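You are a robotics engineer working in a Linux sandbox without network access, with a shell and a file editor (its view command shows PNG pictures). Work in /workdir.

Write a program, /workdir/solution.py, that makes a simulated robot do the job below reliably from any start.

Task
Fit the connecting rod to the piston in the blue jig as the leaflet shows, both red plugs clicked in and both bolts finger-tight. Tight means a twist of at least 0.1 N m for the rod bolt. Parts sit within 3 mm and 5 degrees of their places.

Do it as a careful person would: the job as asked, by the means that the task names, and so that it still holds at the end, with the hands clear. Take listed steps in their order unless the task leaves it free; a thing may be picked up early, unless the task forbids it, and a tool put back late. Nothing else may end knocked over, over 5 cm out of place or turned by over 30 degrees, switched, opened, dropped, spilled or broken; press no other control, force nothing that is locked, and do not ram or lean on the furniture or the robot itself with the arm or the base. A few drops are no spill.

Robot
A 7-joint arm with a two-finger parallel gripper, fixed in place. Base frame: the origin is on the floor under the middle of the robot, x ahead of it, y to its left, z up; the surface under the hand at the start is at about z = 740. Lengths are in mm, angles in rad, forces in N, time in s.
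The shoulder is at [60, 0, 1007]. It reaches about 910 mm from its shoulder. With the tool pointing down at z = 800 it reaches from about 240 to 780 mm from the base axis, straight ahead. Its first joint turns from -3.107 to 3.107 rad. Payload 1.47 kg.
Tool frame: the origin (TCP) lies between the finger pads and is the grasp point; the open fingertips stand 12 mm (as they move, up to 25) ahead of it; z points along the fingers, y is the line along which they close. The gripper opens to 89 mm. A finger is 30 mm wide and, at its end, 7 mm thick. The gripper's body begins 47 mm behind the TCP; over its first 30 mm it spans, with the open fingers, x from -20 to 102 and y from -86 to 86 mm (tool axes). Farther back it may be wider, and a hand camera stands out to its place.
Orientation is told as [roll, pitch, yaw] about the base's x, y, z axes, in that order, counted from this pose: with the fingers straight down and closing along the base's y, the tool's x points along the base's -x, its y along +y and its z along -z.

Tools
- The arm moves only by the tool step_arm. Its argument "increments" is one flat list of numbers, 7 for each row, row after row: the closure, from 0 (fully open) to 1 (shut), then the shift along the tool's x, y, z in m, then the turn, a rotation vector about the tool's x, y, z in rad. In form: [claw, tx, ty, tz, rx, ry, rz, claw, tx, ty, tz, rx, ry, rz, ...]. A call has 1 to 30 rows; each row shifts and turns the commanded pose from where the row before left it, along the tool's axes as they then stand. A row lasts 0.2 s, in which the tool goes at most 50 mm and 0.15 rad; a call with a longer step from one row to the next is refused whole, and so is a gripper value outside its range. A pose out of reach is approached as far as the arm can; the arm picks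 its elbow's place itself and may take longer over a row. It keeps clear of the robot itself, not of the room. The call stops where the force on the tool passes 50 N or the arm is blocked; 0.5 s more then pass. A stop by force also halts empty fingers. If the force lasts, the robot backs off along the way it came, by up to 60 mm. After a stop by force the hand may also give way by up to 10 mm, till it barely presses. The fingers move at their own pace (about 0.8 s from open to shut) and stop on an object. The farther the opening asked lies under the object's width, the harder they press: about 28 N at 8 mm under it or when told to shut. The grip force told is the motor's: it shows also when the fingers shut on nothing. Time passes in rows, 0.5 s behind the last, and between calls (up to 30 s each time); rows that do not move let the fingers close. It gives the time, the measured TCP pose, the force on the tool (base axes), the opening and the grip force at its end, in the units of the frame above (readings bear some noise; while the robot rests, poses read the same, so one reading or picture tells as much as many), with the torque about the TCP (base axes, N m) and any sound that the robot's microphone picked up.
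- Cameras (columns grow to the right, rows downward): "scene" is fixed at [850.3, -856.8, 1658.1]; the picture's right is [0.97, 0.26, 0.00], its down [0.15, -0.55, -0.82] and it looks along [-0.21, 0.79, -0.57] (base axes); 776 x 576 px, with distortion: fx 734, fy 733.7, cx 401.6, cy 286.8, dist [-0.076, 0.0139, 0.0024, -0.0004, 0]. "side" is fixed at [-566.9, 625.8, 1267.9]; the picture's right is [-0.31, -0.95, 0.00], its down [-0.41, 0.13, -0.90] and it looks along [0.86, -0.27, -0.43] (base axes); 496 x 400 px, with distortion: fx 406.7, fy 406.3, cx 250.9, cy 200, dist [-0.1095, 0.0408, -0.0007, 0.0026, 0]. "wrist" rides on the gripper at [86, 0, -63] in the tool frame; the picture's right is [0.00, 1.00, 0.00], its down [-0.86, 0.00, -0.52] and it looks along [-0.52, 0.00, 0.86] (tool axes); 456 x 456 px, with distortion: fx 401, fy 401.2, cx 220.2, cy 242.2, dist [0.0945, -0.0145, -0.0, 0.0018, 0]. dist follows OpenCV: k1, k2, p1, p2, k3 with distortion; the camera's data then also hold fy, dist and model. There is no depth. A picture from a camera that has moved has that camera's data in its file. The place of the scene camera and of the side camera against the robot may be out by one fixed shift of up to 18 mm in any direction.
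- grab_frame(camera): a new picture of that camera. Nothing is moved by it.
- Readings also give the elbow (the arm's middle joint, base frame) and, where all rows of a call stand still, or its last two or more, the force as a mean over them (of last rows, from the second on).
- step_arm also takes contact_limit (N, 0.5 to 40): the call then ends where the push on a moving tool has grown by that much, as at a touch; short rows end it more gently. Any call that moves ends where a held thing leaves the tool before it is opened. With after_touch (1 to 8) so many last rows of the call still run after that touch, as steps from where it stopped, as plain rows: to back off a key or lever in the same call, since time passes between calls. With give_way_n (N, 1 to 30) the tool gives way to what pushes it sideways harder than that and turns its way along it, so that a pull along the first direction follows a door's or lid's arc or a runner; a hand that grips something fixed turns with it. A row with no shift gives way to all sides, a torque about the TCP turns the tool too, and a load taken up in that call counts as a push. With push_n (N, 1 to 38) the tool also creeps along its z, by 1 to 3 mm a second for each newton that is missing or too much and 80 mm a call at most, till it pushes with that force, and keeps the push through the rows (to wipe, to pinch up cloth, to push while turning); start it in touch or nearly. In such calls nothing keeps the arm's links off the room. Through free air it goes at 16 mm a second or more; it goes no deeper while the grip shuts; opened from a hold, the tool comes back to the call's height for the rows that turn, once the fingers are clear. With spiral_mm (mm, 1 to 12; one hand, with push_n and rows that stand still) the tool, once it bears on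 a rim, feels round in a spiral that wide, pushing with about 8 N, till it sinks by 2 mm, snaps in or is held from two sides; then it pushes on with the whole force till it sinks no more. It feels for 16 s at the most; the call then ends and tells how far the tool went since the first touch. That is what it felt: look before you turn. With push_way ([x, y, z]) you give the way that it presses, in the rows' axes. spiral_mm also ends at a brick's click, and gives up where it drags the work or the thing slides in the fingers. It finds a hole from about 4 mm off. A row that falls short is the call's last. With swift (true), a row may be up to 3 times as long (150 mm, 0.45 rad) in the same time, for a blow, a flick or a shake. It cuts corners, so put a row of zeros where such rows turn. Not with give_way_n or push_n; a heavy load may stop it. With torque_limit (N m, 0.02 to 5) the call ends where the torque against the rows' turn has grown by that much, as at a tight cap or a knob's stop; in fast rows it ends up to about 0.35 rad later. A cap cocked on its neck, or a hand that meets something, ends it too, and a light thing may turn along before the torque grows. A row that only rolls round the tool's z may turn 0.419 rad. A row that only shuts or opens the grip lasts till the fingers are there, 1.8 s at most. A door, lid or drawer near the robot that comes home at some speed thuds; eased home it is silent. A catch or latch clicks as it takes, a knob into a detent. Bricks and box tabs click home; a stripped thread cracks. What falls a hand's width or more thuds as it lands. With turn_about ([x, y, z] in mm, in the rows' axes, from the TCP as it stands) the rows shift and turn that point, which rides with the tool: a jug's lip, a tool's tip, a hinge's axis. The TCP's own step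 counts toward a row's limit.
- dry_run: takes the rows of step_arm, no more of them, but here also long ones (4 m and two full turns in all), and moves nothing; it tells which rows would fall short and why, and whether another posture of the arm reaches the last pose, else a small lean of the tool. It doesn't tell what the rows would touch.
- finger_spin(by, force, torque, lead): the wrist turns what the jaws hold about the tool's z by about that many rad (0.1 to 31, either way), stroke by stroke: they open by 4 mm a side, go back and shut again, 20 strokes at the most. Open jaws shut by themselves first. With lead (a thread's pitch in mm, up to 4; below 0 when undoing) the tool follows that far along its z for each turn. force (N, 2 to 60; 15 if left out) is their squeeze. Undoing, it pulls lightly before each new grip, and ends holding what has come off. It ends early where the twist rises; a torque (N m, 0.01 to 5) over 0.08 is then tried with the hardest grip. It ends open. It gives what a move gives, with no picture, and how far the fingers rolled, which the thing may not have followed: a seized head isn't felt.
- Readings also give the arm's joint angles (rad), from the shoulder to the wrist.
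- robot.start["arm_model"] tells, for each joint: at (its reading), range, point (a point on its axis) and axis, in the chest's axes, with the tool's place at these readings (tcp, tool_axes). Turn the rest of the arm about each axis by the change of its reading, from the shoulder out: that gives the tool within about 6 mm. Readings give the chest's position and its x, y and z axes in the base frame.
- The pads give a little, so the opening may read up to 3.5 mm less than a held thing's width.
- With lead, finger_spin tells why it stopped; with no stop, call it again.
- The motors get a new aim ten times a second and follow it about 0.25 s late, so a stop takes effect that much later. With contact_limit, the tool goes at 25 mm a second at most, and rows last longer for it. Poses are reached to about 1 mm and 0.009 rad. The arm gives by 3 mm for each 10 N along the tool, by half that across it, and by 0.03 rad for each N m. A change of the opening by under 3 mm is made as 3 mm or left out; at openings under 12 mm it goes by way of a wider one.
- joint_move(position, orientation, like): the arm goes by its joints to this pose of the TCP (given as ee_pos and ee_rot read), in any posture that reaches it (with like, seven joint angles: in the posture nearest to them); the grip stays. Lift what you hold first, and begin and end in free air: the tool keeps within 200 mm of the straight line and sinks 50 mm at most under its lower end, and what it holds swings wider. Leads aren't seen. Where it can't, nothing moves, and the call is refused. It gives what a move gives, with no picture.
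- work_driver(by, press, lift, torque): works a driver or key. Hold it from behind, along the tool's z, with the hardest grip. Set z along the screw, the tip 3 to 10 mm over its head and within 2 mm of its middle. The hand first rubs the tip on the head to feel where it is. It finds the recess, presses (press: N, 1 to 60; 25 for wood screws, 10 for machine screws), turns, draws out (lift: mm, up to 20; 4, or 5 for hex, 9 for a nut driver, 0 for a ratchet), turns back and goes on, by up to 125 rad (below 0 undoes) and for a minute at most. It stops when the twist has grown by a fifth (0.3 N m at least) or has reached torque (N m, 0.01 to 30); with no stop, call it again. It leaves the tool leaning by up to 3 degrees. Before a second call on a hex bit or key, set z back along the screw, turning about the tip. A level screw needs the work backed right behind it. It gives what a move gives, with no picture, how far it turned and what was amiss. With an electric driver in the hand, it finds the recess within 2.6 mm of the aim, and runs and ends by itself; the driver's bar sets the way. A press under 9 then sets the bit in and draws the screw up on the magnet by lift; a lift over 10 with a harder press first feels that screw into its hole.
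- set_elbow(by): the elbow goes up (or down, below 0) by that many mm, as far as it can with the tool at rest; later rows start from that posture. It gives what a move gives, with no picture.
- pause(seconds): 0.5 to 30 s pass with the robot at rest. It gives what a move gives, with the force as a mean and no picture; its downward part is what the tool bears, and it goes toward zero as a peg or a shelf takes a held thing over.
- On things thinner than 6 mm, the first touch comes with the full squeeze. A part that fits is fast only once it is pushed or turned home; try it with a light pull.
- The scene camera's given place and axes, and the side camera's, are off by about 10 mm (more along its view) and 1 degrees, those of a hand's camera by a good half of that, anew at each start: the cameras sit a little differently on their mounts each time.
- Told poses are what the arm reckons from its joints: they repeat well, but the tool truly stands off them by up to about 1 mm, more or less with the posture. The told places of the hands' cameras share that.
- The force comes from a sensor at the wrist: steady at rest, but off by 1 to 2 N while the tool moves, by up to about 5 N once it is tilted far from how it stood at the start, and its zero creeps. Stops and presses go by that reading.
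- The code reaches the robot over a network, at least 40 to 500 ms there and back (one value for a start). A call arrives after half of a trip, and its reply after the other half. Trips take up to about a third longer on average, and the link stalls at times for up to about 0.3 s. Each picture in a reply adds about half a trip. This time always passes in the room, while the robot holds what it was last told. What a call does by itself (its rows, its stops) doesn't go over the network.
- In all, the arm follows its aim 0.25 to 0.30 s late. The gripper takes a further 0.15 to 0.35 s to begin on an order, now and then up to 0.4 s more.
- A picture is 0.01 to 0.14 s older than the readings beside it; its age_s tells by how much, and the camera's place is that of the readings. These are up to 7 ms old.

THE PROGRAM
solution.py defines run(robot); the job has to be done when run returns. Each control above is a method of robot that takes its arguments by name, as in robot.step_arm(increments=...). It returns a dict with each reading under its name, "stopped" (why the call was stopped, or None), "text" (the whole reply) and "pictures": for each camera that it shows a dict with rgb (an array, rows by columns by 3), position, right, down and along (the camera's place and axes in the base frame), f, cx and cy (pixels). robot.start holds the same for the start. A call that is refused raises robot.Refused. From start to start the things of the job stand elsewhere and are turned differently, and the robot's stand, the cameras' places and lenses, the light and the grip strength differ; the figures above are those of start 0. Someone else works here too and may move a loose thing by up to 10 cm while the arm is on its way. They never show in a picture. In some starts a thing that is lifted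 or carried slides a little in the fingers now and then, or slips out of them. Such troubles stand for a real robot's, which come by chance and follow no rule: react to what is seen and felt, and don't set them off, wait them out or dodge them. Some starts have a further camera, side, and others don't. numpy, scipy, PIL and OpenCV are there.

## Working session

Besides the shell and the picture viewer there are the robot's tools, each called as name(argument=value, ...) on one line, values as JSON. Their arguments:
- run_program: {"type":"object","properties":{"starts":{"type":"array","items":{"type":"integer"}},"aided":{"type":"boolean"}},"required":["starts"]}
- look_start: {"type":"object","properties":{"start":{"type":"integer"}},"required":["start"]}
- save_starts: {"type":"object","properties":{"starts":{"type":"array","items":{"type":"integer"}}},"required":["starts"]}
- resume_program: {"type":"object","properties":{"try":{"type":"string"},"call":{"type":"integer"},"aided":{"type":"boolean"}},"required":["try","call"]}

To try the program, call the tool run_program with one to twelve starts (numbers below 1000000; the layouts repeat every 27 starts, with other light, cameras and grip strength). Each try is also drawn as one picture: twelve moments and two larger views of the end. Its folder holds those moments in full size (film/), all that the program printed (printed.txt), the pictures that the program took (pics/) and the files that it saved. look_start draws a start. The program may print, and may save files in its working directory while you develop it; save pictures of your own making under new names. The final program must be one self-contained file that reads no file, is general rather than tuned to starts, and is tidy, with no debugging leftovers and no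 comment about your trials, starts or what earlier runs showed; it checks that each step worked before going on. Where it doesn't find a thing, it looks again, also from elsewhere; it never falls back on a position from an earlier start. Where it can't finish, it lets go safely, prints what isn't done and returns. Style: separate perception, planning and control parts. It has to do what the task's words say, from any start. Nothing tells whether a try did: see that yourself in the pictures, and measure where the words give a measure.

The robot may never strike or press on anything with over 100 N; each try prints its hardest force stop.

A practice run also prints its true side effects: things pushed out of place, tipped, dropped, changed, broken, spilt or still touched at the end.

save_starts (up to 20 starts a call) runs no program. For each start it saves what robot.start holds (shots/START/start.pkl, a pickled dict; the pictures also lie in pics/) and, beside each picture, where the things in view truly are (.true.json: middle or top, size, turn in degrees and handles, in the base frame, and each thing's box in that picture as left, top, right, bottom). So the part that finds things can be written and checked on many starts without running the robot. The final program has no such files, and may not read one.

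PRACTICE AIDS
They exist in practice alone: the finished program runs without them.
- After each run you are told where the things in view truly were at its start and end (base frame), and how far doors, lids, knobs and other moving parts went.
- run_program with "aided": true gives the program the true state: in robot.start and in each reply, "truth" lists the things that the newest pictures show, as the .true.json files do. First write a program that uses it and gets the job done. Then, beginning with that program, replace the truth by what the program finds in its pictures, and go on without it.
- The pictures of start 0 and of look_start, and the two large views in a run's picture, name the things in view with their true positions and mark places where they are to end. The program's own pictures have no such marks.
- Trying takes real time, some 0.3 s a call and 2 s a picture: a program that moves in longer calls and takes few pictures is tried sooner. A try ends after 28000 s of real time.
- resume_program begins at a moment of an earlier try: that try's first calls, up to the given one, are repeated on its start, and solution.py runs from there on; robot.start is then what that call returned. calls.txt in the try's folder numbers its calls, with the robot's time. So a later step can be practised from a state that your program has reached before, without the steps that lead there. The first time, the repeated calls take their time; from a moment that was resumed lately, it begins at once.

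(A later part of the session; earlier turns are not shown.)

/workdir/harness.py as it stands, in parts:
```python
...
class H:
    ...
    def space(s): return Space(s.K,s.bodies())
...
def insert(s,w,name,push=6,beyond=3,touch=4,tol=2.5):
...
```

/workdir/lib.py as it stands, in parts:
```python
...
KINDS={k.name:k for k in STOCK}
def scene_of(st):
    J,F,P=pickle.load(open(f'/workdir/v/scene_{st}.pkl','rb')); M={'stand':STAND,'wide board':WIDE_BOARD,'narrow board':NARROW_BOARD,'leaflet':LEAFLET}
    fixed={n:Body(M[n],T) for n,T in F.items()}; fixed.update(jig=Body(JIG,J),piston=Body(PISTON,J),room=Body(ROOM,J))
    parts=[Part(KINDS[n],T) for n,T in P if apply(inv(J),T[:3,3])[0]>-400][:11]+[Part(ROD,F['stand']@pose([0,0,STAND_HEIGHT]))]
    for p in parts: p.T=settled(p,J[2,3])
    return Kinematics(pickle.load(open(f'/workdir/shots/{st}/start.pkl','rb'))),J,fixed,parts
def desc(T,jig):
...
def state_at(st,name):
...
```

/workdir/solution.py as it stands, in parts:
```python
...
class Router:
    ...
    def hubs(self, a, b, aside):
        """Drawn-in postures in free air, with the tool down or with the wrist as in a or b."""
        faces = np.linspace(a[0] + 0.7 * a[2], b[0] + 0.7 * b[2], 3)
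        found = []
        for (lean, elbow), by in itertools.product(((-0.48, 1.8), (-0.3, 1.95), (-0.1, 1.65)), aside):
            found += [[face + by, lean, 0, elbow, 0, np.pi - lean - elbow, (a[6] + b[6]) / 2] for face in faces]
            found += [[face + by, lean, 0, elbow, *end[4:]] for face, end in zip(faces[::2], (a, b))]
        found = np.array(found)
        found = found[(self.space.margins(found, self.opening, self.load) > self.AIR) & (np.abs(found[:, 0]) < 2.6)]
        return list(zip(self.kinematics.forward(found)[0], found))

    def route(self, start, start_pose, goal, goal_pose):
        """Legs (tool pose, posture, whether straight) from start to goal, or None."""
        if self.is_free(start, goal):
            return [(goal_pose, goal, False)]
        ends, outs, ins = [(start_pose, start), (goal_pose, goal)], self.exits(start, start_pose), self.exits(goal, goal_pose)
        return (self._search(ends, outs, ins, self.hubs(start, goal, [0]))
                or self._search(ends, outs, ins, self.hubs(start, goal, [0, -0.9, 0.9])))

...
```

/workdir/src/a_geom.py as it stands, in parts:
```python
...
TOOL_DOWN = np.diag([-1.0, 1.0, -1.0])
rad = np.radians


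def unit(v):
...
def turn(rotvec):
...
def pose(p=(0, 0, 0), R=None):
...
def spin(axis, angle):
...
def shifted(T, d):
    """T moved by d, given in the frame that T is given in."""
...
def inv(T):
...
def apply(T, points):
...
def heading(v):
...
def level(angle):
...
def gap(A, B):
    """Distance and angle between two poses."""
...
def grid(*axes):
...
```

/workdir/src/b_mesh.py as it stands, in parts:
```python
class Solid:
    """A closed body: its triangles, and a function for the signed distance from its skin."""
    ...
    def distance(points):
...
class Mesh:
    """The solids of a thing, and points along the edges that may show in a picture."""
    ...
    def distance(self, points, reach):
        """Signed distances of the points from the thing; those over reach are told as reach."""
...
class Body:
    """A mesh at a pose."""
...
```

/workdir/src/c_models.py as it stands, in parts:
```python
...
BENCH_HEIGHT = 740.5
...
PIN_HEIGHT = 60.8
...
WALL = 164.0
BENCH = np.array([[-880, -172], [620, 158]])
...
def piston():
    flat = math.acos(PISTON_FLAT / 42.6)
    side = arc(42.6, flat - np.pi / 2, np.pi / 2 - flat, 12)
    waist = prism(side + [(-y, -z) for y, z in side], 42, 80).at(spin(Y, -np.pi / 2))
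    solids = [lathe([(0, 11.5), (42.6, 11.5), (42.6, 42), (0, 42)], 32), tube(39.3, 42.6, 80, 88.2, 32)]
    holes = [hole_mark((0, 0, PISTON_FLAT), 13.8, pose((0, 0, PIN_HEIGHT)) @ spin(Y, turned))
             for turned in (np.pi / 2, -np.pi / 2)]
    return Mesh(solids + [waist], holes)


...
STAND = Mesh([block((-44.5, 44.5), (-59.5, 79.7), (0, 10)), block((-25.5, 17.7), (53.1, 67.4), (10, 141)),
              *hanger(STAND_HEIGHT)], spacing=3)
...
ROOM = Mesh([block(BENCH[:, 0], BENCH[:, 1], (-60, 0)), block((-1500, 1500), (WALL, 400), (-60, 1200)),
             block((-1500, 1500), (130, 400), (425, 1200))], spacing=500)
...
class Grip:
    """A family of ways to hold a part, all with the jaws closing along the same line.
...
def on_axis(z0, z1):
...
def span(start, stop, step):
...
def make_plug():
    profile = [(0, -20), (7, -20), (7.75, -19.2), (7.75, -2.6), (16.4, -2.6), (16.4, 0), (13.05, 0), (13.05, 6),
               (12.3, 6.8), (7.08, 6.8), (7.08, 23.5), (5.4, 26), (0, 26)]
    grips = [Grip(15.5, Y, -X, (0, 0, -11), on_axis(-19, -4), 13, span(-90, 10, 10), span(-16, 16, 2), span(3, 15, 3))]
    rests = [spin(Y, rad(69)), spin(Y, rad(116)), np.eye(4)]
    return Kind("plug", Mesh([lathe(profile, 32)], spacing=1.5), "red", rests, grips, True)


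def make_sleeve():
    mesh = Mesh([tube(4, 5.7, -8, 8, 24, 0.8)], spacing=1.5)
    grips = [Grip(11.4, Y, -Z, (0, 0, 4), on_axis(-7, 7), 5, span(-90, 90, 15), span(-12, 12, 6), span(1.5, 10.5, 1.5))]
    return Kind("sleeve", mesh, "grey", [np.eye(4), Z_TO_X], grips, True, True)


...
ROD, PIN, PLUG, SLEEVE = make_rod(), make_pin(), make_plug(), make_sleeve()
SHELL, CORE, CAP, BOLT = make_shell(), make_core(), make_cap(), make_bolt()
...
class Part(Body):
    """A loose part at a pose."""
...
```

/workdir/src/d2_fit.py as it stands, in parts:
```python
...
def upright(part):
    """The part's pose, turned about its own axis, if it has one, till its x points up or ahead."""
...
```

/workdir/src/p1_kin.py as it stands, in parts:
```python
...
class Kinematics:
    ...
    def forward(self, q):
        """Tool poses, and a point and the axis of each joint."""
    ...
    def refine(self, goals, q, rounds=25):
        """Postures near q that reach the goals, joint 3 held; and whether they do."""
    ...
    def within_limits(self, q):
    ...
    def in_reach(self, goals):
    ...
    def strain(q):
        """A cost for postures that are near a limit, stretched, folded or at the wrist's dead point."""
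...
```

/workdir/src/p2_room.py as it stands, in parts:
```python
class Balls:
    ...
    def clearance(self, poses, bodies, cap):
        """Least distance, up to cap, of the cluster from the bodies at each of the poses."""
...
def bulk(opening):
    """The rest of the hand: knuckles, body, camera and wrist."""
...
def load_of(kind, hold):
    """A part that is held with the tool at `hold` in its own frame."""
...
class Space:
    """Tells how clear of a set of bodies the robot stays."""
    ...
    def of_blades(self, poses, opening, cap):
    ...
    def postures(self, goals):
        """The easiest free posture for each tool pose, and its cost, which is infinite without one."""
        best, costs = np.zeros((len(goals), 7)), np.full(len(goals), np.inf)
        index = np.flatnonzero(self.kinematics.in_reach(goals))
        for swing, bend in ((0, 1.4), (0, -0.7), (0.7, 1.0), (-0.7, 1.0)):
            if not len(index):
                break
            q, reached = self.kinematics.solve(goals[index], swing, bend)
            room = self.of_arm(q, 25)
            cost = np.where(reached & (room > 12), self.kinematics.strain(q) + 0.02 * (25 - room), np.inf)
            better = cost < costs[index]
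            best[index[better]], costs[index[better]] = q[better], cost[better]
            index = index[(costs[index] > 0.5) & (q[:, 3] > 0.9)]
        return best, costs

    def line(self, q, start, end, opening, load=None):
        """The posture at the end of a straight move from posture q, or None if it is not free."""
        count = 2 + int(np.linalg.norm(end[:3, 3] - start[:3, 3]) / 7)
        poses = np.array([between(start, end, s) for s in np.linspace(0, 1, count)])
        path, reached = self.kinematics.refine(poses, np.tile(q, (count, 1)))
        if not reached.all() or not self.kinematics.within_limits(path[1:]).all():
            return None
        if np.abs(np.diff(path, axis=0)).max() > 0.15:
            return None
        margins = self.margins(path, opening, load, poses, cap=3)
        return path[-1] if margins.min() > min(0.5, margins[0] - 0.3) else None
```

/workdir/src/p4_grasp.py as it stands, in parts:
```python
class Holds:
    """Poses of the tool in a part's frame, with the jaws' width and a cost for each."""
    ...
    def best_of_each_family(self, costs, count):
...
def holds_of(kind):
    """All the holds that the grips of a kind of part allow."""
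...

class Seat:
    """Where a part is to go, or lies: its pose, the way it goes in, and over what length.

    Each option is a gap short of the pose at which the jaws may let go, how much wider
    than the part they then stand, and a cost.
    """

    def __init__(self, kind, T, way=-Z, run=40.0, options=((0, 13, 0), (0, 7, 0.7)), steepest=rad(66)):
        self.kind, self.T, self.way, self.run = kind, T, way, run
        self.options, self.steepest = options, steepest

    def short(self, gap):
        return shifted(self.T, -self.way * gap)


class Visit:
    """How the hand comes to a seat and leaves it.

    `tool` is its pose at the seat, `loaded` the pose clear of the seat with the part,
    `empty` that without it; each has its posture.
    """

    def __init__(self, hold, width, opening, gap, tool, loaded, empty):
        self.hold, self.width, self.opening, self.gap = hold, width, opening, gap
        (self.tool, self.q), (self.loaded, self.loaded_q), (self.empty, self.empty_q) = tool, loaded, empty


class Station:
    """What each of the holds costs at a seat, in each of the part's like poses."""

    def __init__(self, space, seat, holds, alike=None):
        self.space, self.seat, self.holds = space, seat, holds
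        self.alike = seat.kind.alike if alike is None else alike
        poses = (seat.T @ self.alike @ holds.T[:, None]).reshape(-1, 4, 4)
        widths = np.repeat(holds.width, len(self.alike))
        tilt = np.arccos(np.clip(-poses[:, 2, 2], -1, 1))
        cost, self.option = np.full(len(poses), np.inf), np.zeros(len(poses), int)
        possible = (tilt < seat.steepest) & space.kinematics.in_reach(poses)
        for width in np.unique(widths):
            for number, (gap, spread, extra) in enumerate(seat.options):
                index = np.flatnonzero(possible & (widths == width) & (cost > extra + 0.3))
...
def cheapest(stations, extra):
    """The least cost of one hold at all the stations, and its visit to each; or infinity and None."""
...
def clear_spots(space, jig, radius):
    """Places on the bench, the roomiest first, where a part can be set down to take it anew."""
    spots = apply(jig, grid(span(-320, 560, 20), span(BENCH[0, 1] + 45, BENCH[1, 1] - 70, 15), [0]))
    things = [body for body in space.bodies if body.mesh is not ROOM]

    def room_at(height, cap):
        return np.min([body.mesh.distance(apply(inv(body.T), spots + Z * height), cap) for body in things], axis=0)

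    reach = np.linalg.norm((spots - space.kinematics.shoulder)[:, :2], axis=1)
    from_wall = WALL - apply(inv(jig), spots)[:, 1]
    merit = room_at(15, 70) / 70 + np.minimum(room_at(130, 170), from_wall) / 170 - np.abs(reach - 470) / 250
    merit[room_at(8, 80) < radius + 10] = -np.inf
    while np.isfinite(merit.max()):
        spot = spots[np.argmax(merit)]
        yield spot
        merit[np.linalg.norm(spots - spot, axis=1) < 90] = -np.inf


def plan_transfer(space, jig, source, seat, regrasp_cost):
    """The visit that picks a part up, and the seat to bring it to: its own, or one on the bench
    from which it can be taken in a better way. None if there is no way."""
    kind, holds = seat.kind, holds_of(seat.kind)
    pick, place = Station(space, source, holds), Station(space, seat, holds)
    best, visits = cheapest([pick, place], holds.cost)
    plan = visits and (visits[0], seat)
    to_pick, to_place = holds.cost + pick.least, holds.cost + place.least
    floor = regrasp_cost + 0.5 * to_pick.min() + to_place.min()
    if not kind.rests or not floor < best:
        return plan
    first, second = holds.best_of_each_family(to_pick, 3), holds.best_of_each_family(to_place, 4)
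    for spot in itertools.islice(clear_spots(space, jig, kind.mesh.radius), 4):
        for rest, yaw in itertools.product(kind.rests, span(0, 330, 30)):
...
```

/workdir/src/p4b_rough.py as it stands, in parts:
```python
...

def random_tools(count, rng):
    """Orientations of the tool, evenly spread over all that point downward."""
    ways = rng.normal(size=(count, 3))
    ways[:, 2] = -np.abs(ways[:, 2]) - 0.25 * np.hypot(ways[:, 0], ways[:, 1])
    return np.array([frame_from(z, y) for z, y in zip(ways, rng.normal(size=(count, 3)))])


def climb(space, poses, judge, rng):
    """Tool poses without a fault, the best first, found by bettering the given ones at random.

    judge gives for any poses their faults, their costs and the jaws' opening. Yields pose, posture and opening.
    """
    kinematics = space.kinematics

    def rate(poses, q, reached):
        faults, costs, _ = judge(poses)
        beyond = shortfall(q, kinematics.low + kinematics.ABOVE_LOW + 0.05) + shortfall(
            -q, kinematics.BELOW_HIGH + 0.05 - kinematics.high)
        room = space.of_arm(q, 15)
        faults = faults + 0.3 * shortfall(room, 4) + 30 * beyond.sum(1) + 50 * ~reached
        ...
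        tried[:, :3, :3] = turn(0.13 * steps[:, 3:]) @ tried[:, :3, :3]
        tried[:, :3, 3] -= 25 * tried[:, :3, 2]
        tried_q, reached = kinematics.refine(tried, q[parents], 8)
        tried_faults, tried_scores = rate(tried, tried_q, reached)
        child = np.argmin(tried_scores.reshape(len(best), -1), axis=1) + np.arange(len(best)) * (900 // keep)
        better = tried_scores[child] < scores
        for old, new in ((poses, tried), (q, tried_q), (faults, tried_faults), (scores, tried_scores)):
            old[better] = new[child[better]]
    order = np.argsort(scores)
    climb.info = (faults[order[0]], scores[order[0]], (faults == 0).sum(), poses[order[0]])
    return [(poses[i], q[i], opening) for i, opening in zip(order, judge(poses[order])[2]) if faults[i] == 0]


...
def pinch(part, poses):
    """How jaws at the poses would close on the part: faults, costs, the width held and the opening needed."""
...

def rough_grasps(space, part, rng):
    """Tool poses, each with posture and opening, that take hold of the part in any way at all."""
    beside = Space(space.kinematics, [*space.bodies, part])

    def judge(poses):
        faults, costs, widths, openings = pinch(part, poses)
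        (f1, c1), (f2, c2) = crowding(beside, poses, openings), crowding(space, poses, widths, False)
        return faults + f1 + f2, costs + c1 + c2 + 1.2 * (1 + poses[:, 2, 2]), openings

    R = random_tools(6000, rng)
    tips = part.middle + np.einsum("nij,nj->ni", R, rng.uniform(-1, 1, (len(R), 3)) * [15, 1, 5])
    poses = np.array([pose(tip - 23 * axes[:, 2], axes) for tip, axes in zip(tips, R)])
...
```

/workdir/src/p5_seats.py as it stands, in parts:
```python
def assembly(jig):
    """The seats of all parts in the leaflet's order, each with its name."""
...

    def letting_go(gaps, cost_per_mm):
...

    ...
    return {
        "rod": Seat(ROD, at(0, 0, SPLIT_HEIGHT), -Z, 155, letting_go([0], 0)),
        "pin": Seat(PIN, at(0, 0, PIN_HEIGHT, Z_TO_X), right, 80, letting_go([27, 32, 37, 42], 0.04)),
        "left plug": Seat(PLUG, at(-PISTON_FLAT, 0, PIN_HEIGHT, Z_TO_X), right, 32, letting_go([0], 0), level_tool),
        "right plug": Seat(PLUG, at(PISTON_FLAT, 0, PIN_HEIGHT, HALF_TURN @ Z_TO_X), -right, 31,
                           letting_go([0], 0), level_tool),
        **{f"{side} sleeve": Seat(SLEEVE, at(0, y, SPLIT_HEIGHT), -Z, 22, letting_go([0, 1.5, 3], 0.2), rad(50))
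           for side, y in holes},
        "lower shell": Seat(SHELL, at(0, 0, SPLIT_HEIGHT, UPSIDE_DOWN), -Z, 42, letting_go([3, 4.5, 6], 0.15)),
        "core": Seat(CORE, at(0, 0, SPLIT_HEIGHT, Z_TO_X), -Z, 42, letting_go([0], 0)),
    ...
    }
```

View /workdir/start0/pics/000_scene.png

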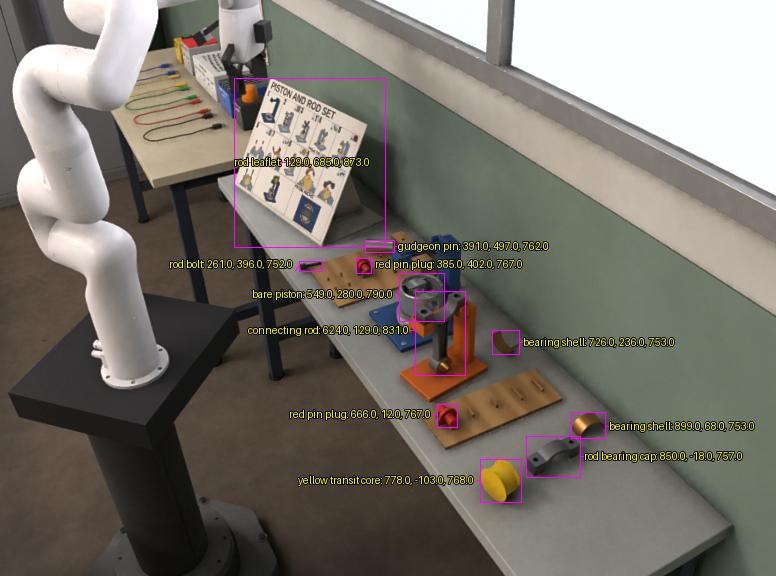

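```bash
cd /workdir
python - <<'E'
import re
s=open('lib.py').read()
s=s.replace("""    parts=[Part(KINDS[n],T) for n,T in P if apply(inv(J),T[:3,3])[0]>-400][:11]+""","""    parts=[Part(KINDS[n],T) for n,T in P if apply(inv(J),T[:3,3])[0]>-400 and not(st==0 and n=='sleeve' and apply(inv(J),T[:3,3])[0]>270 and abs(apply(inv(J),T[:3,3])[1]-92)<6)][:11]+""")
open('lib.py','w').write(s)
s=open('src/p2_room.py').read()
s=s.replace("""            cost = np.where(reached & (room > 12), self.kinematics.strain(q) + 0.02 * (25 - room), np.inf)""",
"""            cost = np.where(reached & (room > 3), self.kinematics.strain(q) + 0.003 * (25 - room) ** 2, np.inf)""")
s=s.replace("""        count = 2 + int(np.linalg.norm(end[:3, 3] - start[:3, 3]) / 7)
""","""        count = 2 + int(np.dot(gap(start, end), (1, 150)) / 6)
""")
s=s.replace("""    def line(self, q, start, end, opening, load=None):""","""    def line(self, q, start, end, opening, load=None, least=0.5):""")
s=s.replace("""margins.min() > min(0.5, margins[0] - 0.3)""","""margins.min() > min(least, margins[0] - 0.3, max(margins[-1] - 0.3, 0.5))""")
s=s.replace("margins = self.margins(path, opening, load, poses, cap=3)","margins = self.margins(path, opening, load, poses, cap=5)")
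open('src/p2_room.py','w').write(s)
E
cat > src/p3_route.py <<'E'
class Router:
    """Finds ways between postures: by straight moves out of a tight place, by the joints through free air."""

    AIR = 11.0
    EFFORT = np.array([1.0, 1.0, 0.6, 0.8, 0.5, 0.6, 0.25])

    def __init__(self, space, opening, load):
        self.space, self.opening, self.load = space, opening, load
        self.kinematics = space.kinematics

    def exits(self, q, T):
        """Ways into free air of one straight move each. A way is a list of poses with their postures."""
        home = heading(self.kinematics.shoulder - T[:3, 3])
        slanting = [unit(level(home + rad(aside)) + rise * Z)
                    for rise in (1.0, 3.0, 0.2) for aside in (0, 45, -45, 90, -90, 135, -135)]
        found = []
        for way in (Z, -T[:3, 2], *slanting):
            if len(found) >= 6:
                break
            here, posture = T, q
            for length in (40, 100, 180, 270):
                there = shifted(T, way * length)
                here, posture = there, self.space.line(posture, here, there, self.opening, self.load, 2.5)
                if posture is None:
                    break
                if self.space.margins(posture[None], self.opening, self.load)[0] > self.AIR:
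                    found.append([(there, posture)])
        return found

    def crooked_exits(self, q, T):
        """Ways into free air of several straight moves, found by growing a tree of short moves at random."""
        poses, postures, parents = T[None], q[None], np.array([0])
        room = self.space.margins(postures, self.opening, self.load, poses)
        floor, shares, count = min(room[0] - 0.3, 0.5), np.arange(1, 7) / 6, 80
        for _ in range(45):
            heights = poses[:, 2, 3] - BENCH_HEIGHT
            if np.any((room > self.AIR) & (heights > 290)):
                break
            marks = (poses[:, :3] @ [[0, 90], [0, 0], [0, -90], [1, 1]]).reshape(-1, 6) // 30
            _, cell, crowd = np.unique(marks, axis=0, return_inverse=True, return_counts=True)
            odds = np.exp(room / 6 + np.minimum(heights, 300) / 35) / crowd[cell.ravel()] ** 1.5
            origins = DICE.choice(len(poses), count, p=odds / odds.sum())
            shifts = 36 * unit(DICE.normal(size=(count, 3)) + 0.4 * Z)
            turns = DICE.normal(size=(count, 3)) * DICE.uniform(0, 0.12, (count, 1))
            tried = np.repeat(poses[origins], len(shares), axis=0)
            tried[:, :3, 3] += (shifts[:, None] * shares[:, None]).reshape(-1, 3)
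            tried[:, :3, :3] = turn((turns[:, None] * shares[:, None]).reshape(-1, 3)) @ tried[:, :3, :3]
            before = np.repeat(postures[origins], len(shares), axis=0)
            reached, valid = self.kinematics.refine(tried, before, 10)
            margins = self.space.margins(reached, self.opening, self.load, tried)
            valid &= self.kinematics.within_limits(reached) & (np.abs(reached - before).max(1) < 0.5)
            valid &= margins > np.repeat(np.clip(room[origins] - 0.7, floor, 3), len(shares))
            lengths = np.cumprod(valid.reshape(count, -1), axis=1).sum(1)
            ends = (np.arange(count) * len(shares) + lengths - 1)[lengths > 0]
            poses, postures, room, parents = (np.concatenate(pair) for pair in (
                (poses, tried[ends]), (postures, reached[ends]), (room, margins[ends]), (parents, origins[lengths > 0])))
        found = []
        for end in [i for i in np.argsort(-poses[:, 2, 3]) if room[i] > self.AIR][:2]:
            chain = [end]
            while chain[0]:
                chain.insert(0, parents[chain[0]])
            way = self._straightened([(poses[i], postures[i]) for i in chain])
            found += [way[:n] for n in range(1, len(way) + 1)
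                      if self.space.margins(way[n - 1][1][None], self.opening, self.load)[0] > self.AIR]
        return found

    def _straightened(self, chain):
        """The chain's links after the first, without those that a straight move can skip."""
        way, at = [], 0
        while at < len(chain) - 1:
            here, q = chain[at]
            at = next((i for i in range(min(at + 8, len(chain) - 1), at + 1, -1)
                       if self.space.line(q, here, chain[i][0], self.opening, self.load, 3) is not None), at + 1)
            way.append(chain[at])
        return way

    def is_free(self, a, b):
        path = np.linspace(a, b, 2 + int(np.sum(np.abs(b - a) * self.EFFORT) / 0.02))
        return all(self.space.margins(q, self.opening, self.load).min() > self.AIR - 1 for q in (path[::9], path))

    def hubs(self, a, b, aside):
        """Drawn-in postures in free air, with the tool down or with the wrist as in a or b."""
        faces = np.linspace(a[0] + 0.7 * a[2], b[0] + 0.7 * b[2], 3)
        found = []
        for (lean, elbow), by in itertools.product(((-0.48, 1.8), (-0.3, 1.95), (-0.1, 1.65)), aside):
            found += [[face + by, lean, 0, elbow, 0, np.pi - lean - elbow, (a[6] + b[6]) / 2] for face in faces]
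            found += [[face + by, lean, 0, elbow, *end[4:]] for face, end in zip(faces[::2], (a, b))]
        found = np.array(found)
        found = found[(self.space.margins(found, self.opening, self.load) > self.AIR) & (np.abs(found[:, 0]) < 2.6)]
        return list(zip(self.kinematics.forward(found)[0], found))

    def route(self, start, start_pose, goal, goal_pose):
        """Legs (tool pose, posture, whether straight) from start to goal, or None."""
        if self.is_free(start, goal):
            return [(goal_pose, goal, False)]
        ends = [(start_pose, start), (goal_pose, goal)]
        outs, ins = self.exits(start, start_pose), self.exits(goal, goal_pose)
        legs = self._search(ends, outs, ins, self.hubs(start, goal, [0]))
        return legs or self._search(ends, outs + self.crooked_exits(start, start_pose),
                                    ins + self.crooked_exits(goal, goal_pose), self.hubs(start, goal, [0, -0.9, 0.9]))

    def _search(self, ends, outs, ins, hubs):
        nodes = [*ends, *(way[-1] for way in outs + ins), *hubs]
        q = np.array([posture for _, posture in nodes])
        cost = np.abs(q[:, None] - q) @ self.EFFORT + 0.4
        for end in (0, 1):
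            if self.space.margins(q[end][None], self.opening, self.load)[0] < self.AIR - 1:
                cost[end] = cost[:, end] = np.inf
        known = {(0, 2 + i): [(*link, True) for link in way] for i, way in enumerate(outs)}
        known.update({(2 + len(outs) + i, 1): [(*link, True) for link in [*way[-2::-1], ends[1]]]
                      for i, way in enumerate(ins)})
        for (i, j), legs in known.items():
            cost[i, j] = np.abs(q[i] - q[j]) @ self.EFFORT + 0.4 * len(legs)
        cost[0, 1] = np.inf
        while True:
            lengths, before = csgraph.dijkstra(cost, indices=0, return_predecessors=True)
            if not np.isfinite(lengths[1]):
                return None
            path = [1]
            while path[0] != 0:
                path.insert(0, before[path[0]])
            for i, j in zip(path, path[1:]):
                if (i, j) not in known and not self.is_free(q[i], q[j]):
                    cost[i, j] = np.inf
                    break
                known.setdefault((i, j), [(*nodes[j], False)])
            else:
                return [leg for edge in zip(path, path[1:]) for leg in known[edge]]


E
python - <<'E'
s=open('/workdir/src/a_geom.py').read()
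s=s.replace("rad = np.radians\n","DICE = np.random.default_rng(0)\nrad = np.radians\n")
open('/workdir/src/a_geom.py','w').write(s)
E
cat > t20.py <<'E'
exec(open('/workdir/lib.py').read())
name=sys.argv[1]
for st in map(int,sys.argv[2:]):
    jig,sp,part,seat=state_at(st,name); H=holds_of(seat.kind); t=time.time()
    S=Station(sp,seat,H); n=np.isfinite(S.cost).sum(); c,v=cheapest([S],H.cost)
    stand=[b for b in sp.bodies if b.mesh is STAND][0]
    print(st,'stand',apply(inv(jig),stand.T[:3,3]).round()[:2],round(np.degrees(heading(stand.T[:3,0])-heading(jig[:3,0]))),'base',inv(jig)[:2,3].round(),'n',n,'cost %.1f'%c,end=' ')
    if v:
        v=v[0]; q0=np.array([heading(jig[:3,3]),-.3,0,1.95,0,np.pi+.3-1.95,0]); T0=sp.kinematics.forward(q0)[0][0]; t=time.time()
        r=Router(sp,v.width,load_of(seat.kind,v.hold)).route(q0,T0,v.loaded_q,v.loaded)
        r2=Router(Space(sp.kinematics,[*sp.bodies,Part(seat.kind,seat.T)]),v.opening,None).route(v.empty_q,v.empty,q0,T0)
        print(desc(v.tool,jig),*[''.join('L' if l[2] else 'J' for l in x) if x else 'NOROUTE' for x in(r,r2)],'%.1fs'%(time.time()-t),end='')
    print(flush=True)
E
export OMP_NUM_THREADS=1 OPENBLAS_NUM_THREADS=1
(python t20.py "right plug" 0 1 2 3 4 5 6 7 8 9 10 11 12 13 > v/a.txt 2>&1 &  python t20.py "right plug" 14 15 16 17 18 19 20 21 22 23 24 25 26 > v/b.txt 2>&1; wait); cat v/a.txt v/b.txt
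```

```text
0 stand [160. -53.] 8 base [-190. -587.] n 99 cost 3.0 tilt 61 lean  60 cam  171 JL LJ 0.7s
1 stand [146.  50.] 15 base [ -91. -636.] n 240 cost 1.6 tilt 31 lean -30 cam    5 JJL JJ 0.5s
2 stand [152. -60.] 6 base [ -90. -586.] n 97 cost inf 
3 stand [160. -37.] 7 base [ 210. -485.] n 75 cost 3.4 tilt 61 lean  60 cam  171 JLL LJ 1.3s
4 stand [148. -25.] -9 base [ -40. -485.] n 42 cost inf 
5 stand [155.   8.] 3 base [ 160. -636.] n 195 cost 2.0 tilt 46 lean  45 cam -173 JJL JJ 0.5s
6 stand [163. -37.] -2 base [ -92. -638.] n 112 cost 3.0 tilt 61 lean  60 cam  171 JL LJ 0.6s
7 stand [162. -12.] -2 base [ 358. -434.] n 154 cost 2.3 tilt 60 lean  60 cam  180 JL JJ 0.6s
8 stand [153.  20.] 15 base [  11. -637.] n 215 cost 2.0 tilt 46 lean  45 cam -173 JL JJ 0.8s
9 stand [145.   1.] -8 base [ 161. -636.] n 191 cost 3.1 tilt 75 lean  75 cam  180 JJLL LJJ 1.4s
10 stand [146. -38.] -6 base [ 312. -382.] n 38 cost 4.3 tilt 75 lean -75 cam  -10 JLL LJ 1.5s
11 stand [153. -48.] 1 base [-190. -489.] n 97 cost 3.4 tilt 75 lean -75 cam    0 JL LJ 1.0s
12 stand [151. -33.] -11 base [ -90. -538.] n 85 cost 3.3 tilt 61 lean  60 cam  171 JLLL LJJ 2.3s
13 stand [152.  29.] 5 base [  10. -584.] n 182 cost 1.6 tilt 46 lean -45 cam    7 JL JJ 0.7s
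14 stand [161. -66.] -3 base [ -91. -586.] n 103 cost 3.4 tilt 75 lean  75 cam -180 JJLL LJJ 1.9s
15 stand [139. -56.] -19 base [ -92. -486.] n 28 cost inf 
16 stand [143.  47.] -2 base [ 260. -538.] n 256 cost 1.7 tilt 46 lean -45 cam    7 JL LJJ 1.1s
17 stand [142.  35.] 13 base [-241. -536.] n 236 cost 1.4 tilt 46 lean -45 cam    7 JL JJ 0.5s
18 stand [135.  58.] 6 base [ 209. -587.] n 260 cost 1.6 tilt 46 lean -45 cam    7 JJL JJ 0.9s
19 stand [137.  24.] 9 base [-289. -487.] n 206 cost 2.0 tilt 61 lean -60 cam    9 JL LJ 0.4s
20 stand [155. -13.] -9 base [ 159. -537.] n 122 cost 2.5 tilt 60 lean  60 cam  180 JLL LJ 2.5s
21 stand [152. -20.] 8 base [ -39. -485.] n 105 cost 3.7 tilt 75 lean  75 cam -170 JL LJJ 1.0s
22 stand [143. -56.] -2 base [ -90. -489.] n 45 cost inf 
23 stand [152. -25.] 14 base [   9. -586.] n 105 cost 3.0 tilt 61 lean  60 cam  171 JLL LJ 1.5s
24 stand [142.  -7.] 7 base [-290. -486.] n 93 cost 3.2 tilt 61 lean -60 cam   -9 JL LJ 0.6s
25 stand [138.  -3.] 2 base [ 159. -537.] n 169 cost 3.2 tilt 61 lean -60 cam   -9 JLLL LJ 1.5s
26 stand [158.  -8.] -2 base [ 160. -537.] n 137 cost 2.3 tilt 61 lean  60 cam -171 JLL LJ 1.2s
```

```bash
cd /workdir; python - <<'E'
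s=open('src/c_models.py').read()
s=s.replace("""    grips = [Grip(15.5, Y, -X, (0, 0, -11), on_axis(-19, -4), 13, span(-90, 10, 10), span(-16, 16, 2), span(3, 15, 3))]""",
"""    grips = [Grip(15.5, Y, -X, (0, 0, -11), on_axis(-19, -4), 13, [*span(-90, -15, 15), *span(-7, 35, 7)],
                  span(-20, 20, 2), span(3, 15, 3))]""")
s=s.replace("span(-90, 90, 15), span(-12, 12, 6), span(1.5, 10.5, 1.5))]","span(-90, 90, 15), span(-18, 18, 3), span(1.5, 10.5, 1.5))]")
open('src/c_models.py','w').write(s)
s=open('src/p5_seats.py').read()
s=s.replace("right, 32, letting_go([0], 0), level_tool)","right, 30, letting_go([0], 0), level_tool)").replace("-right, 31,","-right, 30,")
s=s.replace("letting_go([0, 1.5, 3], 0.2), rad(50))","letting_go([0, 1.5, 3], 0.2), level_tool)")
s=s.replace("-Z, 155, letting_go","-Z, 60, letting_go")
s=s.replace("letting_go([3, 4.5, 6], 0.15)","letting_go([3, 4.5, 6, 7.5, 9], 0.2)")
open('src/p5_seats.py','w').write(s)
E
export OMP_NUM_THREADS=1 OPENBLAS_NUM_THREADS=1
(python t20.py "right plug" 2 4 10 14 > v/a.txt 2>&1 &  python t20.py "right plug" 15 22 21 11 > v/b.txt 2>&1; wait); cat v/a.txt v/b.txt
```

```text
2 stand [152. -60.] 6 base [ -90. -586.] n 113 cost 3.5 tilt 61 lean  60 cam  167 JJLL LJJ 1.8s
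4 stand [148. -25.] -9 base [ -40. -485.] n 43 cost inf 
10 stand [146. -38.] -6 base [ 312. -382.] n 54 cost 4.3 tilt 76 lean -75 cam  -15 JJLL LJ 1.5s
14 stand [161. -66.] -3 base [ -91. -586.] n 116 cost 3.4 tilt 75 lean  75 cam -180 JLL LJJ 1.7s
15 stand [139. -56.] -19 base [ -92. -486.] n 36 cost inf 
22 stand [143. -56.] -2 base [ -90. -489.] n 70 cost inf 
21 stand [152. -20.] 8 base [ -39. -485.] n 226 cost 3.5 tilt 60 lean  60 cam  174 JL LJ 2.7s
11 stand [153. -48.] 1 base [-190. -489.] n 137 cost 3.4 tilt 75 lean -75 cam    0 JL LJ 1.0s
```

```bash
cd /workdir; cat > t21.py <<'E'
exec(open('/workdir/lib.py').read())
for st in map(int,sys.argv[1:]):
    jig,sp,part,seat=state_at(st,'right plug'); H=holds_of(PLUG); H=H[np.flatnonzero(H.cost<1.2)]; print(st,len(H))
    A=np.array([spin(Z,a) for a in np.arange(72)*np.pi/36])
    P=(seat.T@A@H.T[:,None]).reshape(-1,4,4); P=P[P[:,2,2]<0.05]
    P=P[sp.of_blades(P,19.5,2)>.6]
    def raw(P): return np.min([b.clearance(P,sp.bodies,8) for b in bulk(19.5)],axis=0)
    m=raw(P); P=P[m>-4]; m=m[m>-4]
    for d in(10,20,28):
        P2=P.copy(); P2[:,:3,3]-=seat.way*d; m=np.minimum(m,raw(P2))
    P=P[m>-4]; m=m[m>-4]; q,c=sp.postures(P); seen={}
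    for i in np.argsort(-m):
        L=inv(jig)@P[i]; k=(round(np.degrees(np.arctan2(L[1,2],-L[2,2]))/5)*5, L[0,0]>0)
        if k not in seen or (not np.isfinite(seen[k][1]) and np.isfinite(c[i])): seen[k]=(m[i],c[i],np.degrees(np.arcsin(L[0,2])))
    print('  '.join('%d%s m%.0f c%.1f x%.0f;'%(k[0],'R' if k[1] else 'L',*v) for k,v in sorted(seen.items())))
E
export OMP_NUM_THREADS=1 OPENBLAS_NUM_THREADS=1; python t21.py 4 15 22
```

```text
4 168
15R m-3 c0.2 x-7;  50L m-3 cinf x7;  55L m-1 c2.0 x-0;  60L m-1 c2.3 x0;  65L m8 cinf x7;  65R m4 cinf x7;  70L m8 cinf x7;  70R m8 cinf x7;  75L m-3 c2.0 x-7;  75R m-3 c2.0 x-7;  80L m-2 c1.9 x-7;  80R m-2 c1.9 x-7;
15 168
-25R m-0 c0.0 x-7;  -20R m-3 c0.0 x-7;  80L m-2 c2.6 x7;  80R m-2 c2.6 x7;
22 168
-25R m-2 c0.0 x-7;  35R m-3 c0.7 x-0;  40R m-2 c1.0 x0;  65R m-4 c0.8 x0;  70L m-2 c2.5 x0;  70R m-2 c2.5 x0;  75L m2 c2.6 x7;  75R m2 c2.6 x7;  80L m-2 c1.7 x0;  80R m-2 c1.8 x0;
```

```bash
cd /workdir; python - <<'E'
s=open('src/c_models.py').read()
s=s.replace("""    return Mesh(solids + [waist], holes)
""","""    bored = Solid(waist.triangles, lambda p: np.maximum(waist.distance(p), 13.8 - np.hypot(p[:, 1], p[:, 2] - PIN_HEIGHT)))
    return Mesh(solids + [bored], holes)
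""")
open('src/c_models.py','w').write(s)
s=open('src/p4_grasp.py').read()
i=s.index('class Seat:'); head=s[:i]
body='''class Seat:
    """Where a part is to go, or lies: its pose, the way it goes in, and the lengths that this run may have.

    Each option is a gap short of the pose at which the jaws may let go, how much wider
    than the part they then stand, and a cost.
    """

    def __init__(self, kind, T, way=-Z, runs=(45, 14), options=((0, 13, 0), (0, 7, 0.6), (0, 4, 1.2)), steepest=rad(66)):
        self.kind, self.T, self.way, self.runs = kind, T, way, runs
        self.options, self.steepest = options, steepest

    def short(self, gap):
        return shifted(self.T, -self.way * gap)


class Visit:
    """How the hand comes to a seat and leaves it.

    `tool` is its pose at the seat, `loaded` the pose clear of the seat with the part,
    `empty` that without it; each has its posture.
    """

    def __init__(self, hold, width, opening, gap, tool, loaded, empty):
        self.hold, self.width, self.opening, self.gap = hold, width, opening, gap
        (self.tool, self.q), (self.loaded, self.loaded_q), (self.empty, self.empty_q) = tool, loaded, empty


class Station:
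    """What each of the holds costs at a seat, in each of the part's like poses."""

    def __init__(self, space, seat, holds, alike=None):
        self.space, self.seat, self.holds = space, seat, holds
        self.alike = seat.kind.alike if alike is None else alike
        poses = (seat.T @ self.alike @ holds.T[:, None]).reshape(-1, 4, 4)
        widths = np.repeat(holds.width, len(self.alike))
        tilt = np.arccos(np.clip(-poses[:, 2, 2], -1, 1))
        cost, self.option = np.full(len(poses), np.inf), np.zeros(len(poses), int)
        possible = (tilt < seat.steepest) & space.kinematics.in_reach(poses)
        for width in np.unique(widths):
            for number, (gap, spread, extra) in enumerate(seat.options):
                index = np.flatnonzero(possible & (widths == width) & (cost > extra + 0.3))
                found = extra + self._crowding(poses[index], gap, float(width), float(min(width + spread, 88)))
                better = found < cost[index]
                cost[index[better]], self.option[index[better]] = found[better], number
        poses[:, :3, 3] -= np.array(seat.options)[self.option, :1] * seat.way
        index = np.flatnonzero(np.isfinite(cost))
        self.q = np.zeros((len(poses), 7))
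        self.q[index], strain = space.postures(poses[index])
        cost[index] += strain
        cost += 0.6 * tilt + 0.35 * tilt ** 2 + 0.6 * np.abs(poses[:, 2, 1])
        self.poses, self.cost = poses, cost.reshape(len(holds), len(self.alike))

    def _crowding(self, poses, gap, width, opening):
        cost, blade, body, runs = np.zeros(len(poses)), self.space.of_blades, self.space.of_bulk, self.seat.runs
        for clearance, back, jaws, least, ample, weight in (
                (blade, gap, opening, 0.6, 2.5, 0.25), (body, gap, opening, 2.4, 10, 0.07), (blade, gap, width, 0.6, 2.5, 0.2),
                (body, max(runs[-1], gap), width, 2.4, 8, 0.05), (body, runs[0], width, -np.inf, 5, 0.2)):
            index = np.flatnonzero(np.isfinite(cost))
            there = poses[index]
            there[:, :3, 3] -= back * self.seat.way
            found = clearance(there, jaws, ample)
            cost[index] += np.where(found > least, weight * (ample - found), np.inf)
        return cost

    @property
    def least(self):
        return self.cost.min(1)

    def visit(self, h):
        """The cheapest visit with hold h; None if its way in or out is barred, and then it is struck off."""
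        variant = int(np.argmin(self.cost[h]))
        i = h * len(self.alike) + variant
        seat, tool, q, width = self.seat, self.poses[i], self.q[i], float(self.holds.width[h])
        gap, spread, _ = seat.options[self.option[i]]
        opening = min(width + spread, 88)

        def first_free(space, jaws, shifts):
            ends = ((shifted(tool, by), space.line(q, tool, shifted(tool, by), jaws, least=1.5)) for by in shifts)
            return next((end for end in ends if end[1] is not None), None)

        loaded = first_free(self.space, width, [-seat.way * max(run - gap, 5) for run in seat.runs])
        beside = Space(self.space.kinematics, [*self.space.bodies, Body(seat.kind.mesh, seat.short(gap))])
        empty = loaded and first_free(beside if spread else self.space, opening,
                                      [way * length for length in (45, 22) for way in (-tool[:3, 2], -seat.way, Z)])
        if empty:
            return Visit(self.alike[variant] @ self.holds.T[h], width, opening, gap, (tool, q), loaded, empty)
        self.cost[h, variant] = np.inf
        return None


def cheapest(stations, extra):
    """The least cost of one hold at all the stations, and its visit to each; or infinity and None."""
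    for _ in range(120):
        total = extra + sum(station.least for station in stations)
        if not np.isfinite(total).any():
            break
        h = int(np.argmin(total))
        visits = [station.visit(h) for station in stations]
        if all(visits):
            return total[h], visits
    return np.inf, None


def visit_with(space, seat, holds):
    """The cheapest visit to the seat with any of the holds, or None."""
    _, visits = cheapest([Station(space, seat, holds)], holds.cost)
    return visits and visits[0]


'''
open('src/p4_grasp.py','w').write(head+body)
s=open('src/p4b_rough.py').read()
s=s.replace("def random_tools(count, rng):","def random_tools(count):").replace("rng.","DICE.").replace("judge, rng","judge").replace("random_tools(6000, rng)","random_tools(6000)")
s=s.replace("    climb.info = (faults[order[0]], scores[order[0]], (faults == 0).sum(), poses[order[0]])\n","")
s=s.replace('''    order = np.argsort(scores)
    return [(poses[i], q[i], opening) for i, opening in zip(order, judge(poses[order])[2]) if faults[i] == 0]''','''    return poses[faults == 0]''')
s=s.replace('''    """Tool poses without a fault, the best first, found by bettering the given ones at random.

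    judge gives for any poses their faults, their costs and the jaws' opening. Yields pose, posture and opening.
    """''','''    """Tool poses without a fault, found by bettering the given ones at random.

    judge gives for any poses their faults, their costs and the jaws' opening.
    """''')
s=s.replace('''def rough_grasps(space, part, rng):
    """Tool poses, each with posture and opening, that take hold of the part in any way at all."""''','''def rough_holds(space, part):
    """Holds that take the part from where it lies in any way at all."""''')
s=s.replace("    return climb(space, poses, judge)\n",'''    poses = climb(space, poses, judge)
    _, costs, _, openings = pinch(part, poses)
    return Holds(inv(part.T) @ poses, openings - 4, costs, np.arange(len(poses)))
''')
s=s.replace("+ 1.2 * (1 + poses[:, 2, 2]), openings","+ 1.2 * (1 + poses[:, 2, 2]), openings")
open('src/p4b_rough.py','w').write(s)
s=open('src/p5_seats.py').read()
s=s.replace("-Z, 60, letting_go","-Z, (155, 60), letting_go").replace("right, 80, let","right, [80], let").replace("right, 30, letting_go([0], 0), level_tool)","right, [32], letting_go([0], 0), level_tool)").replace("-right, 30,","-right, (31, 19),")
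s=s.replace("-Z, 22,","-Z, [24],").replace("-Z, 42,","-Z, [42],").replace("-Z, 40,","-Z, [40],").replace("-Z, 48,","-Z, [48],")
l=s.index('        "left plug"'); r=s.index('        "right plug"'); e=s.index('        **{f"{side} sleeve"')
s=s[:l]+s[r:e]+s[l:r]+s[e:]
open('src/p5_seats.py','w').write(s)
E
cat > src/p4c_transfer.py <<'E'
def clear_spots(space, jig, radius):
    """Places on the bench, the roomiest first, where a part can be set down to take it anew."""
    places = grid(span(-300, 560, 20), span(BENCH[0, 1] + 45, BENCH[1, 1] - 70, 15), [0])
    spots, things = apply(jig, places), [body for body in space.bodies if body.mesh is not ROOM]

    def room_at(height, cap):
        return np.min([body.mesh.distance(apply(inv(body.T), spots + Z * height), cap) for body in things], axis=0)

    reach = np.linalg.norm((spots - space.kinematics.shoulder)[:, :2], axis=1)
    merit = (room_at(15, 70) / 70 + np.minimum(room_at(130, 170), WALL - places[:, 1]) / 170 - np.abs(reach - 470) / 250
             + np.minimum(places[:, 1] - BENCH[0, 1], 80) / 120)
    merit[room_at(8, 80) < radius + 10] = -np.inf
    while np.isfinite(merit.max()):
        spot = spots[np.argmax(merit)]
        yield spot
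        merit[np.linalg.norm(spots - spot, axis=1) < 90] = -np.inf


def stages(spot, kind, rests):
    """Seats that lay a part on the spot in each of the rests, turned every way."""
    for rest, yaw in itertools.product(rests, span(0, 330, 30)):
        if not (yaw and kind.lathed and abs(rest[2, 2]) > 0.99):
            T = spin(Z, rad(yaw)) @ rest
            yield Seat(kind, shifted(T, spot - [*apply(T, kind.mesh.middle)[:2], apply(T, kind.mesh.corners)[:, 2].min()]))


REGRASP_COST, DEAD_END_COST = 1.5, 14.0


def plan_transfer(space, jig, part, seat, boldness):
    """The visit that picks a part up, and the seat to bring it to: its own, or one on the bench
    from which it can be taken in a better way. None if there is no way.

    The bolder the plan, the more is left to chance in the choice of the hold.
    """
    kind, holds = part.kind, holds_of(part.kind)
    source = Seat(kind, upright(part), runs=(165, 60, 14) if kind is ROD else (45, 14))
    pick, place = Station(space, source, holds), Station(space, seat, holds)
    for station in (pick, place):
        station.cost += boldness * DICE.random((holds.family.max() + 1, len(station.alike)))[holds.family]
    best, visits = cheapest([pick, place], holds.cost)
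    plan = visits and (visits[0], seat)
    to_pick, to_place = holds.cost + pick.least, holds.cost + place.least
    floor = REGRASP_COST + 0.5 * to_pick.min() + to_place.min()
    if not np.isfinite(to_place.min()) or kind is ROD or (plan and best < floor):
        return plan
    second = holds.best_of_each_family(to_place, 4)

    def by_way_of_bench(first, rests, alike, best, plan):
        for spot in itertools.islice(clear_spots(space, jig, kind.mesh.radius), 4):
            for stage in stages(spot, kind, rests):
                there = Station(space, stage, first.holds, alike)
                if np.isfinite(there.least).any():
                    onward = REGRASP_COST + min(np.min(Station(space, stage, holds[second]).least + to_place[second]),
                                                DEAD_END_COST + 3 * (abs(stage.T[2, :3] @ part.T[2, :3]) > 0.9))
                    onward += boldness * DICE.random()
                    if onward + 0.5 * np.min(there.least + first.least + first.holds.cost) < best:
                        cost, visits = cheapest([first, there], first.holds.cost)
                        if onward + 0.5 * cost < best:
                            best, plan = onward + 0.5 * cost, (visits[0], stage)
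            if best < to_place.min() + 6:
                break
        return plan

    if np.isfinite(to_pick).any():
        first = Station(space, source, holds[holds.best_of_each_family(to_pick, 3)])
        plan = by_way_of_bench(first, kind.rests, kind.alike, best, plan)
    rough = () if plan else rough_holds(space, part)
    if len(rough):
        as_it_lies = np.eye(4)[None]
        first = Station(space, Seat(kind, part.T, options=[(0, 4, 0)], steepest=rad(100)), rough, as_it_lies)
        plan = by_way_of_bench(first, [pose(R=part.T[:3, :3])], as_it_lies, np.inf, None)
    return plan


E
cat > t7.py <<'E'
exec(open('/workdir/lib.py').read())
def rs(r): return ''.join('L' if l[2] else 'J' for l in r) if r else 'NOROUTE'
for st in map(int,sys.argv[1:]):
    K,jig,fixed,parts=scene_of(st); done=[]
    q0=np.array([heading(jig[:3,3]),-.3,0,1.95,0,np.pi+.3-1.95,0]); T0=K.forward(q0)[0][0]
    for name,seat in assembly(jig).items():
        c=[p for p in parts if p.kind is seat.kind]
        if seat.kind is SHELL: c.sort(key=lambda p:-p.T[2,2]*seat.T[2,2])
        if seat.kind is PLUG: c.sort(key=lambda p:-p.T[:3,2]@seat.T[:3,2])
        if c:
            part=c[0]; parts.remove(part); space=Space(K,[*fixed.values(),*parts,*done])
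            for k in range(4):
                t=time.time(); plan=plan_transfer(space,jig,part,seat,0)
                if not plan:
                    print(st,name,apply(inv(jig),part.middle).round(),'NO PLAN',round(time.time()-t,1),flush=True); break
                v,s=plan; H=Holds(v.hold,v.width); c,w=cheapest([Station(space,s,H)],0)
                if not w: print(st,name,'NO PUT'); break
                w=w[0]
                t1=time.time()-t; t=time.time(); r=Router(space,v.width,load_of(part.kind,v.hold)).route(v.loaded_q,v.loaded,w.loaded_q,w.loaded)
                r0=Router(Space(K,[*space.bodies,part]),v.opening,None).route(q0,T0,v.empty_q,v.empty)
                print(st,'%-12s'%name,apply(inv(jig),part.T[:3,3]).round()[:2],'pick',desc(v.tool,jig),'w %.1f op %d'%(v.width,v.opening-v.width),'|','put %.1f'%c,desc(w.tool,jig),'gap',w.gap,'' if s is seat else 'STAGE %s'%apply(inv(jig),s.T[:3,3]).round(),'t %.1f %.1f'%(t1,time.time()-t),rs(r0),rs(r),flush=True)
                if s is seat: break
                part=Part(part.kind,s.T)
            else: print(st,name,'LOOP')
        done.append(Part(seat.kind,seat.T))
E
export OMP_NUM_THREADS=1 OPENBLAS_NUM_THREADS=1
(python t20.py "right plug" 2 4  > v/a.txt 2>&1 &  python t20.py "right plug" 15 22 > v/b.txt 2>&1; wait); cat v/a.txt v/b.txt; timeout 400 python t7.py 1
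```

```text
2 stand [152. -60.] 6 base [ -90. -586.] n 77 cost 3.1 tilt 75 lean  75 cam  180 JLL LLJ 2.4s
4 stand [148. -25.] -9 base [ -40. -485.] n 9 cost inf 
15 stand [139. -56.] -19 base [ -92. -486.] n 0 cost inf 
22 stand [143. -56.] -2 base [ -90. -489.] n 29 cost 7.0 tilt 75 lean  75 cam  180 JLLLL LLLJJ 5.7s
1 rod          [146.  51.] pick tilt  0 lean   0 cam  -75 w 24.0 op 13 | put 0.0 tilt  0 lean   0 cam   90 gap 0  t 0.6 0.6 J LJ
1 pin          [-272.  -52.] pick tilt 10 lean  -0 cam    2 w 27.0 op 13 | put 2.1 tilt 10 lean  -0 cam  180 gap 37  t 14.6 0.2 J JL
1 right plug   [ 275. -117.] pick tilt 15 lean  -0 cam    1 w 15.5 op 13 | put 0.8 tilt 33 lean -30 cam    7 gap 0  t 1.0 0.2 J JL
1 left plug    [-201.  -36.] pick tilt 20 lean -15 cam  179 w 15.5 op 13 | put 0.2 tilt 14 lean  -0 cam -180 gap 0  t 1.2 0.6 JJ LJL
1 rear sleeve  [ -79. -121.] pick tilt  6 lean  -0 cam  105 w 11.4 op 12 | put 0.3 tilt  0 lean  -0 cam  150 gap 1.5  t 15.7 0.3 J LJ
1 front sleeve [-236. -120.] pick tilt  6 lean  -2 cam -165 w 11.4 op 12 | put 0.3 tilt  0 lean  -0 cam  150 gap 1.5  t 23.7 0.2 J JL
1 lower shell  [374. 117.] pick tilt 45 lean  -0 cam   84 w 52.8 op 13 | put 0.7 tilt 45 lean  -0 cam   -0 gap 0 STAGE [540. -97.  26.] t 6.3 0.0 J J
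1 lower shell  [540. -97.] pick tilt 45 lean  -0 cam   -0 w 52.8 op 13 | put 0.7 tilt 45 lean  -0 cam   -0 gap 0 STAGE [540. -97.  26.] t 6.6 0.0 J J
1 lower shell  [540. -97.] pick tilt 45 lean  -0 cam   -0 w 52.8 op 13 | put 0.7 tilt 45 lean  -0 cam   -0 gap 0 STAGE [540. -97.  26.] t 6.7 0.0 J J
1 lower shell  [540. -97.] pick tilt 45 lean  -0 cam   -0 w 52.8 op 13 | put 0.7 tilt 45 lean  -0 cam   -0 gap 0 STAGE [540. -97.  26.] t 6.7 0.0 J J
1 lower shell LOOP
1 core         [393. -33.] pick tilt 15 lean  -0 cam   36 w 31.6 op 13 | put 0.0 tilt  0 lean   0 cam   90 gap 0  t 1.5 0.2 J LJ
1 upper shell  [363.  42.] pick tilt 15 lean  -0 cam   82 w 23.7 op 13 | put 1.6 tilt 15 lean   0 cam   90 gap 9  t 0.6 0.2 J JL
1 cap          [  53. -129.] pick tilt  0 lean  -0 cam   43 w 24.0 op 13 | put 0.9 tilt  0 lean   0 cam   90 gap 3  t 1.1 0.3 J LJ
1 rear bolt    [-202.   46.] pick tilt  7 lean  -0 cam   48 w 13.6 op 13 | put 0.1 tilt  7 lean  -0 cam  -30 gap 0 STAGE [ 151. -134.    8.] t 9.8 0.3 J JJ
1 rear bolt    [ 151. -134.] pick tilt  8 lean   0 cam  150 w 13.6 op 13 | put 1.8 tilt 75 lean   0 cam  -15 gap 13  t 9.4 0.3 J JL
1 front bolt   [-244.   61.] pick tilt  4 lean   0 cam   84 w 52.0 op 4 | put 0.1 tilt 11 lean  -2 cam   52 gap 0 STAGE [ 149. -136.    8.] t 18.9 0.7 JL LJJ
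1 front bolt   [ 149. -136.] pick tilt 53 lean   0 cam  -45 w 13.6 op 13 | put 0.6 tilt 30 lean  -0 cam  150 gap 8  t 6.6 0.2 J JL
```

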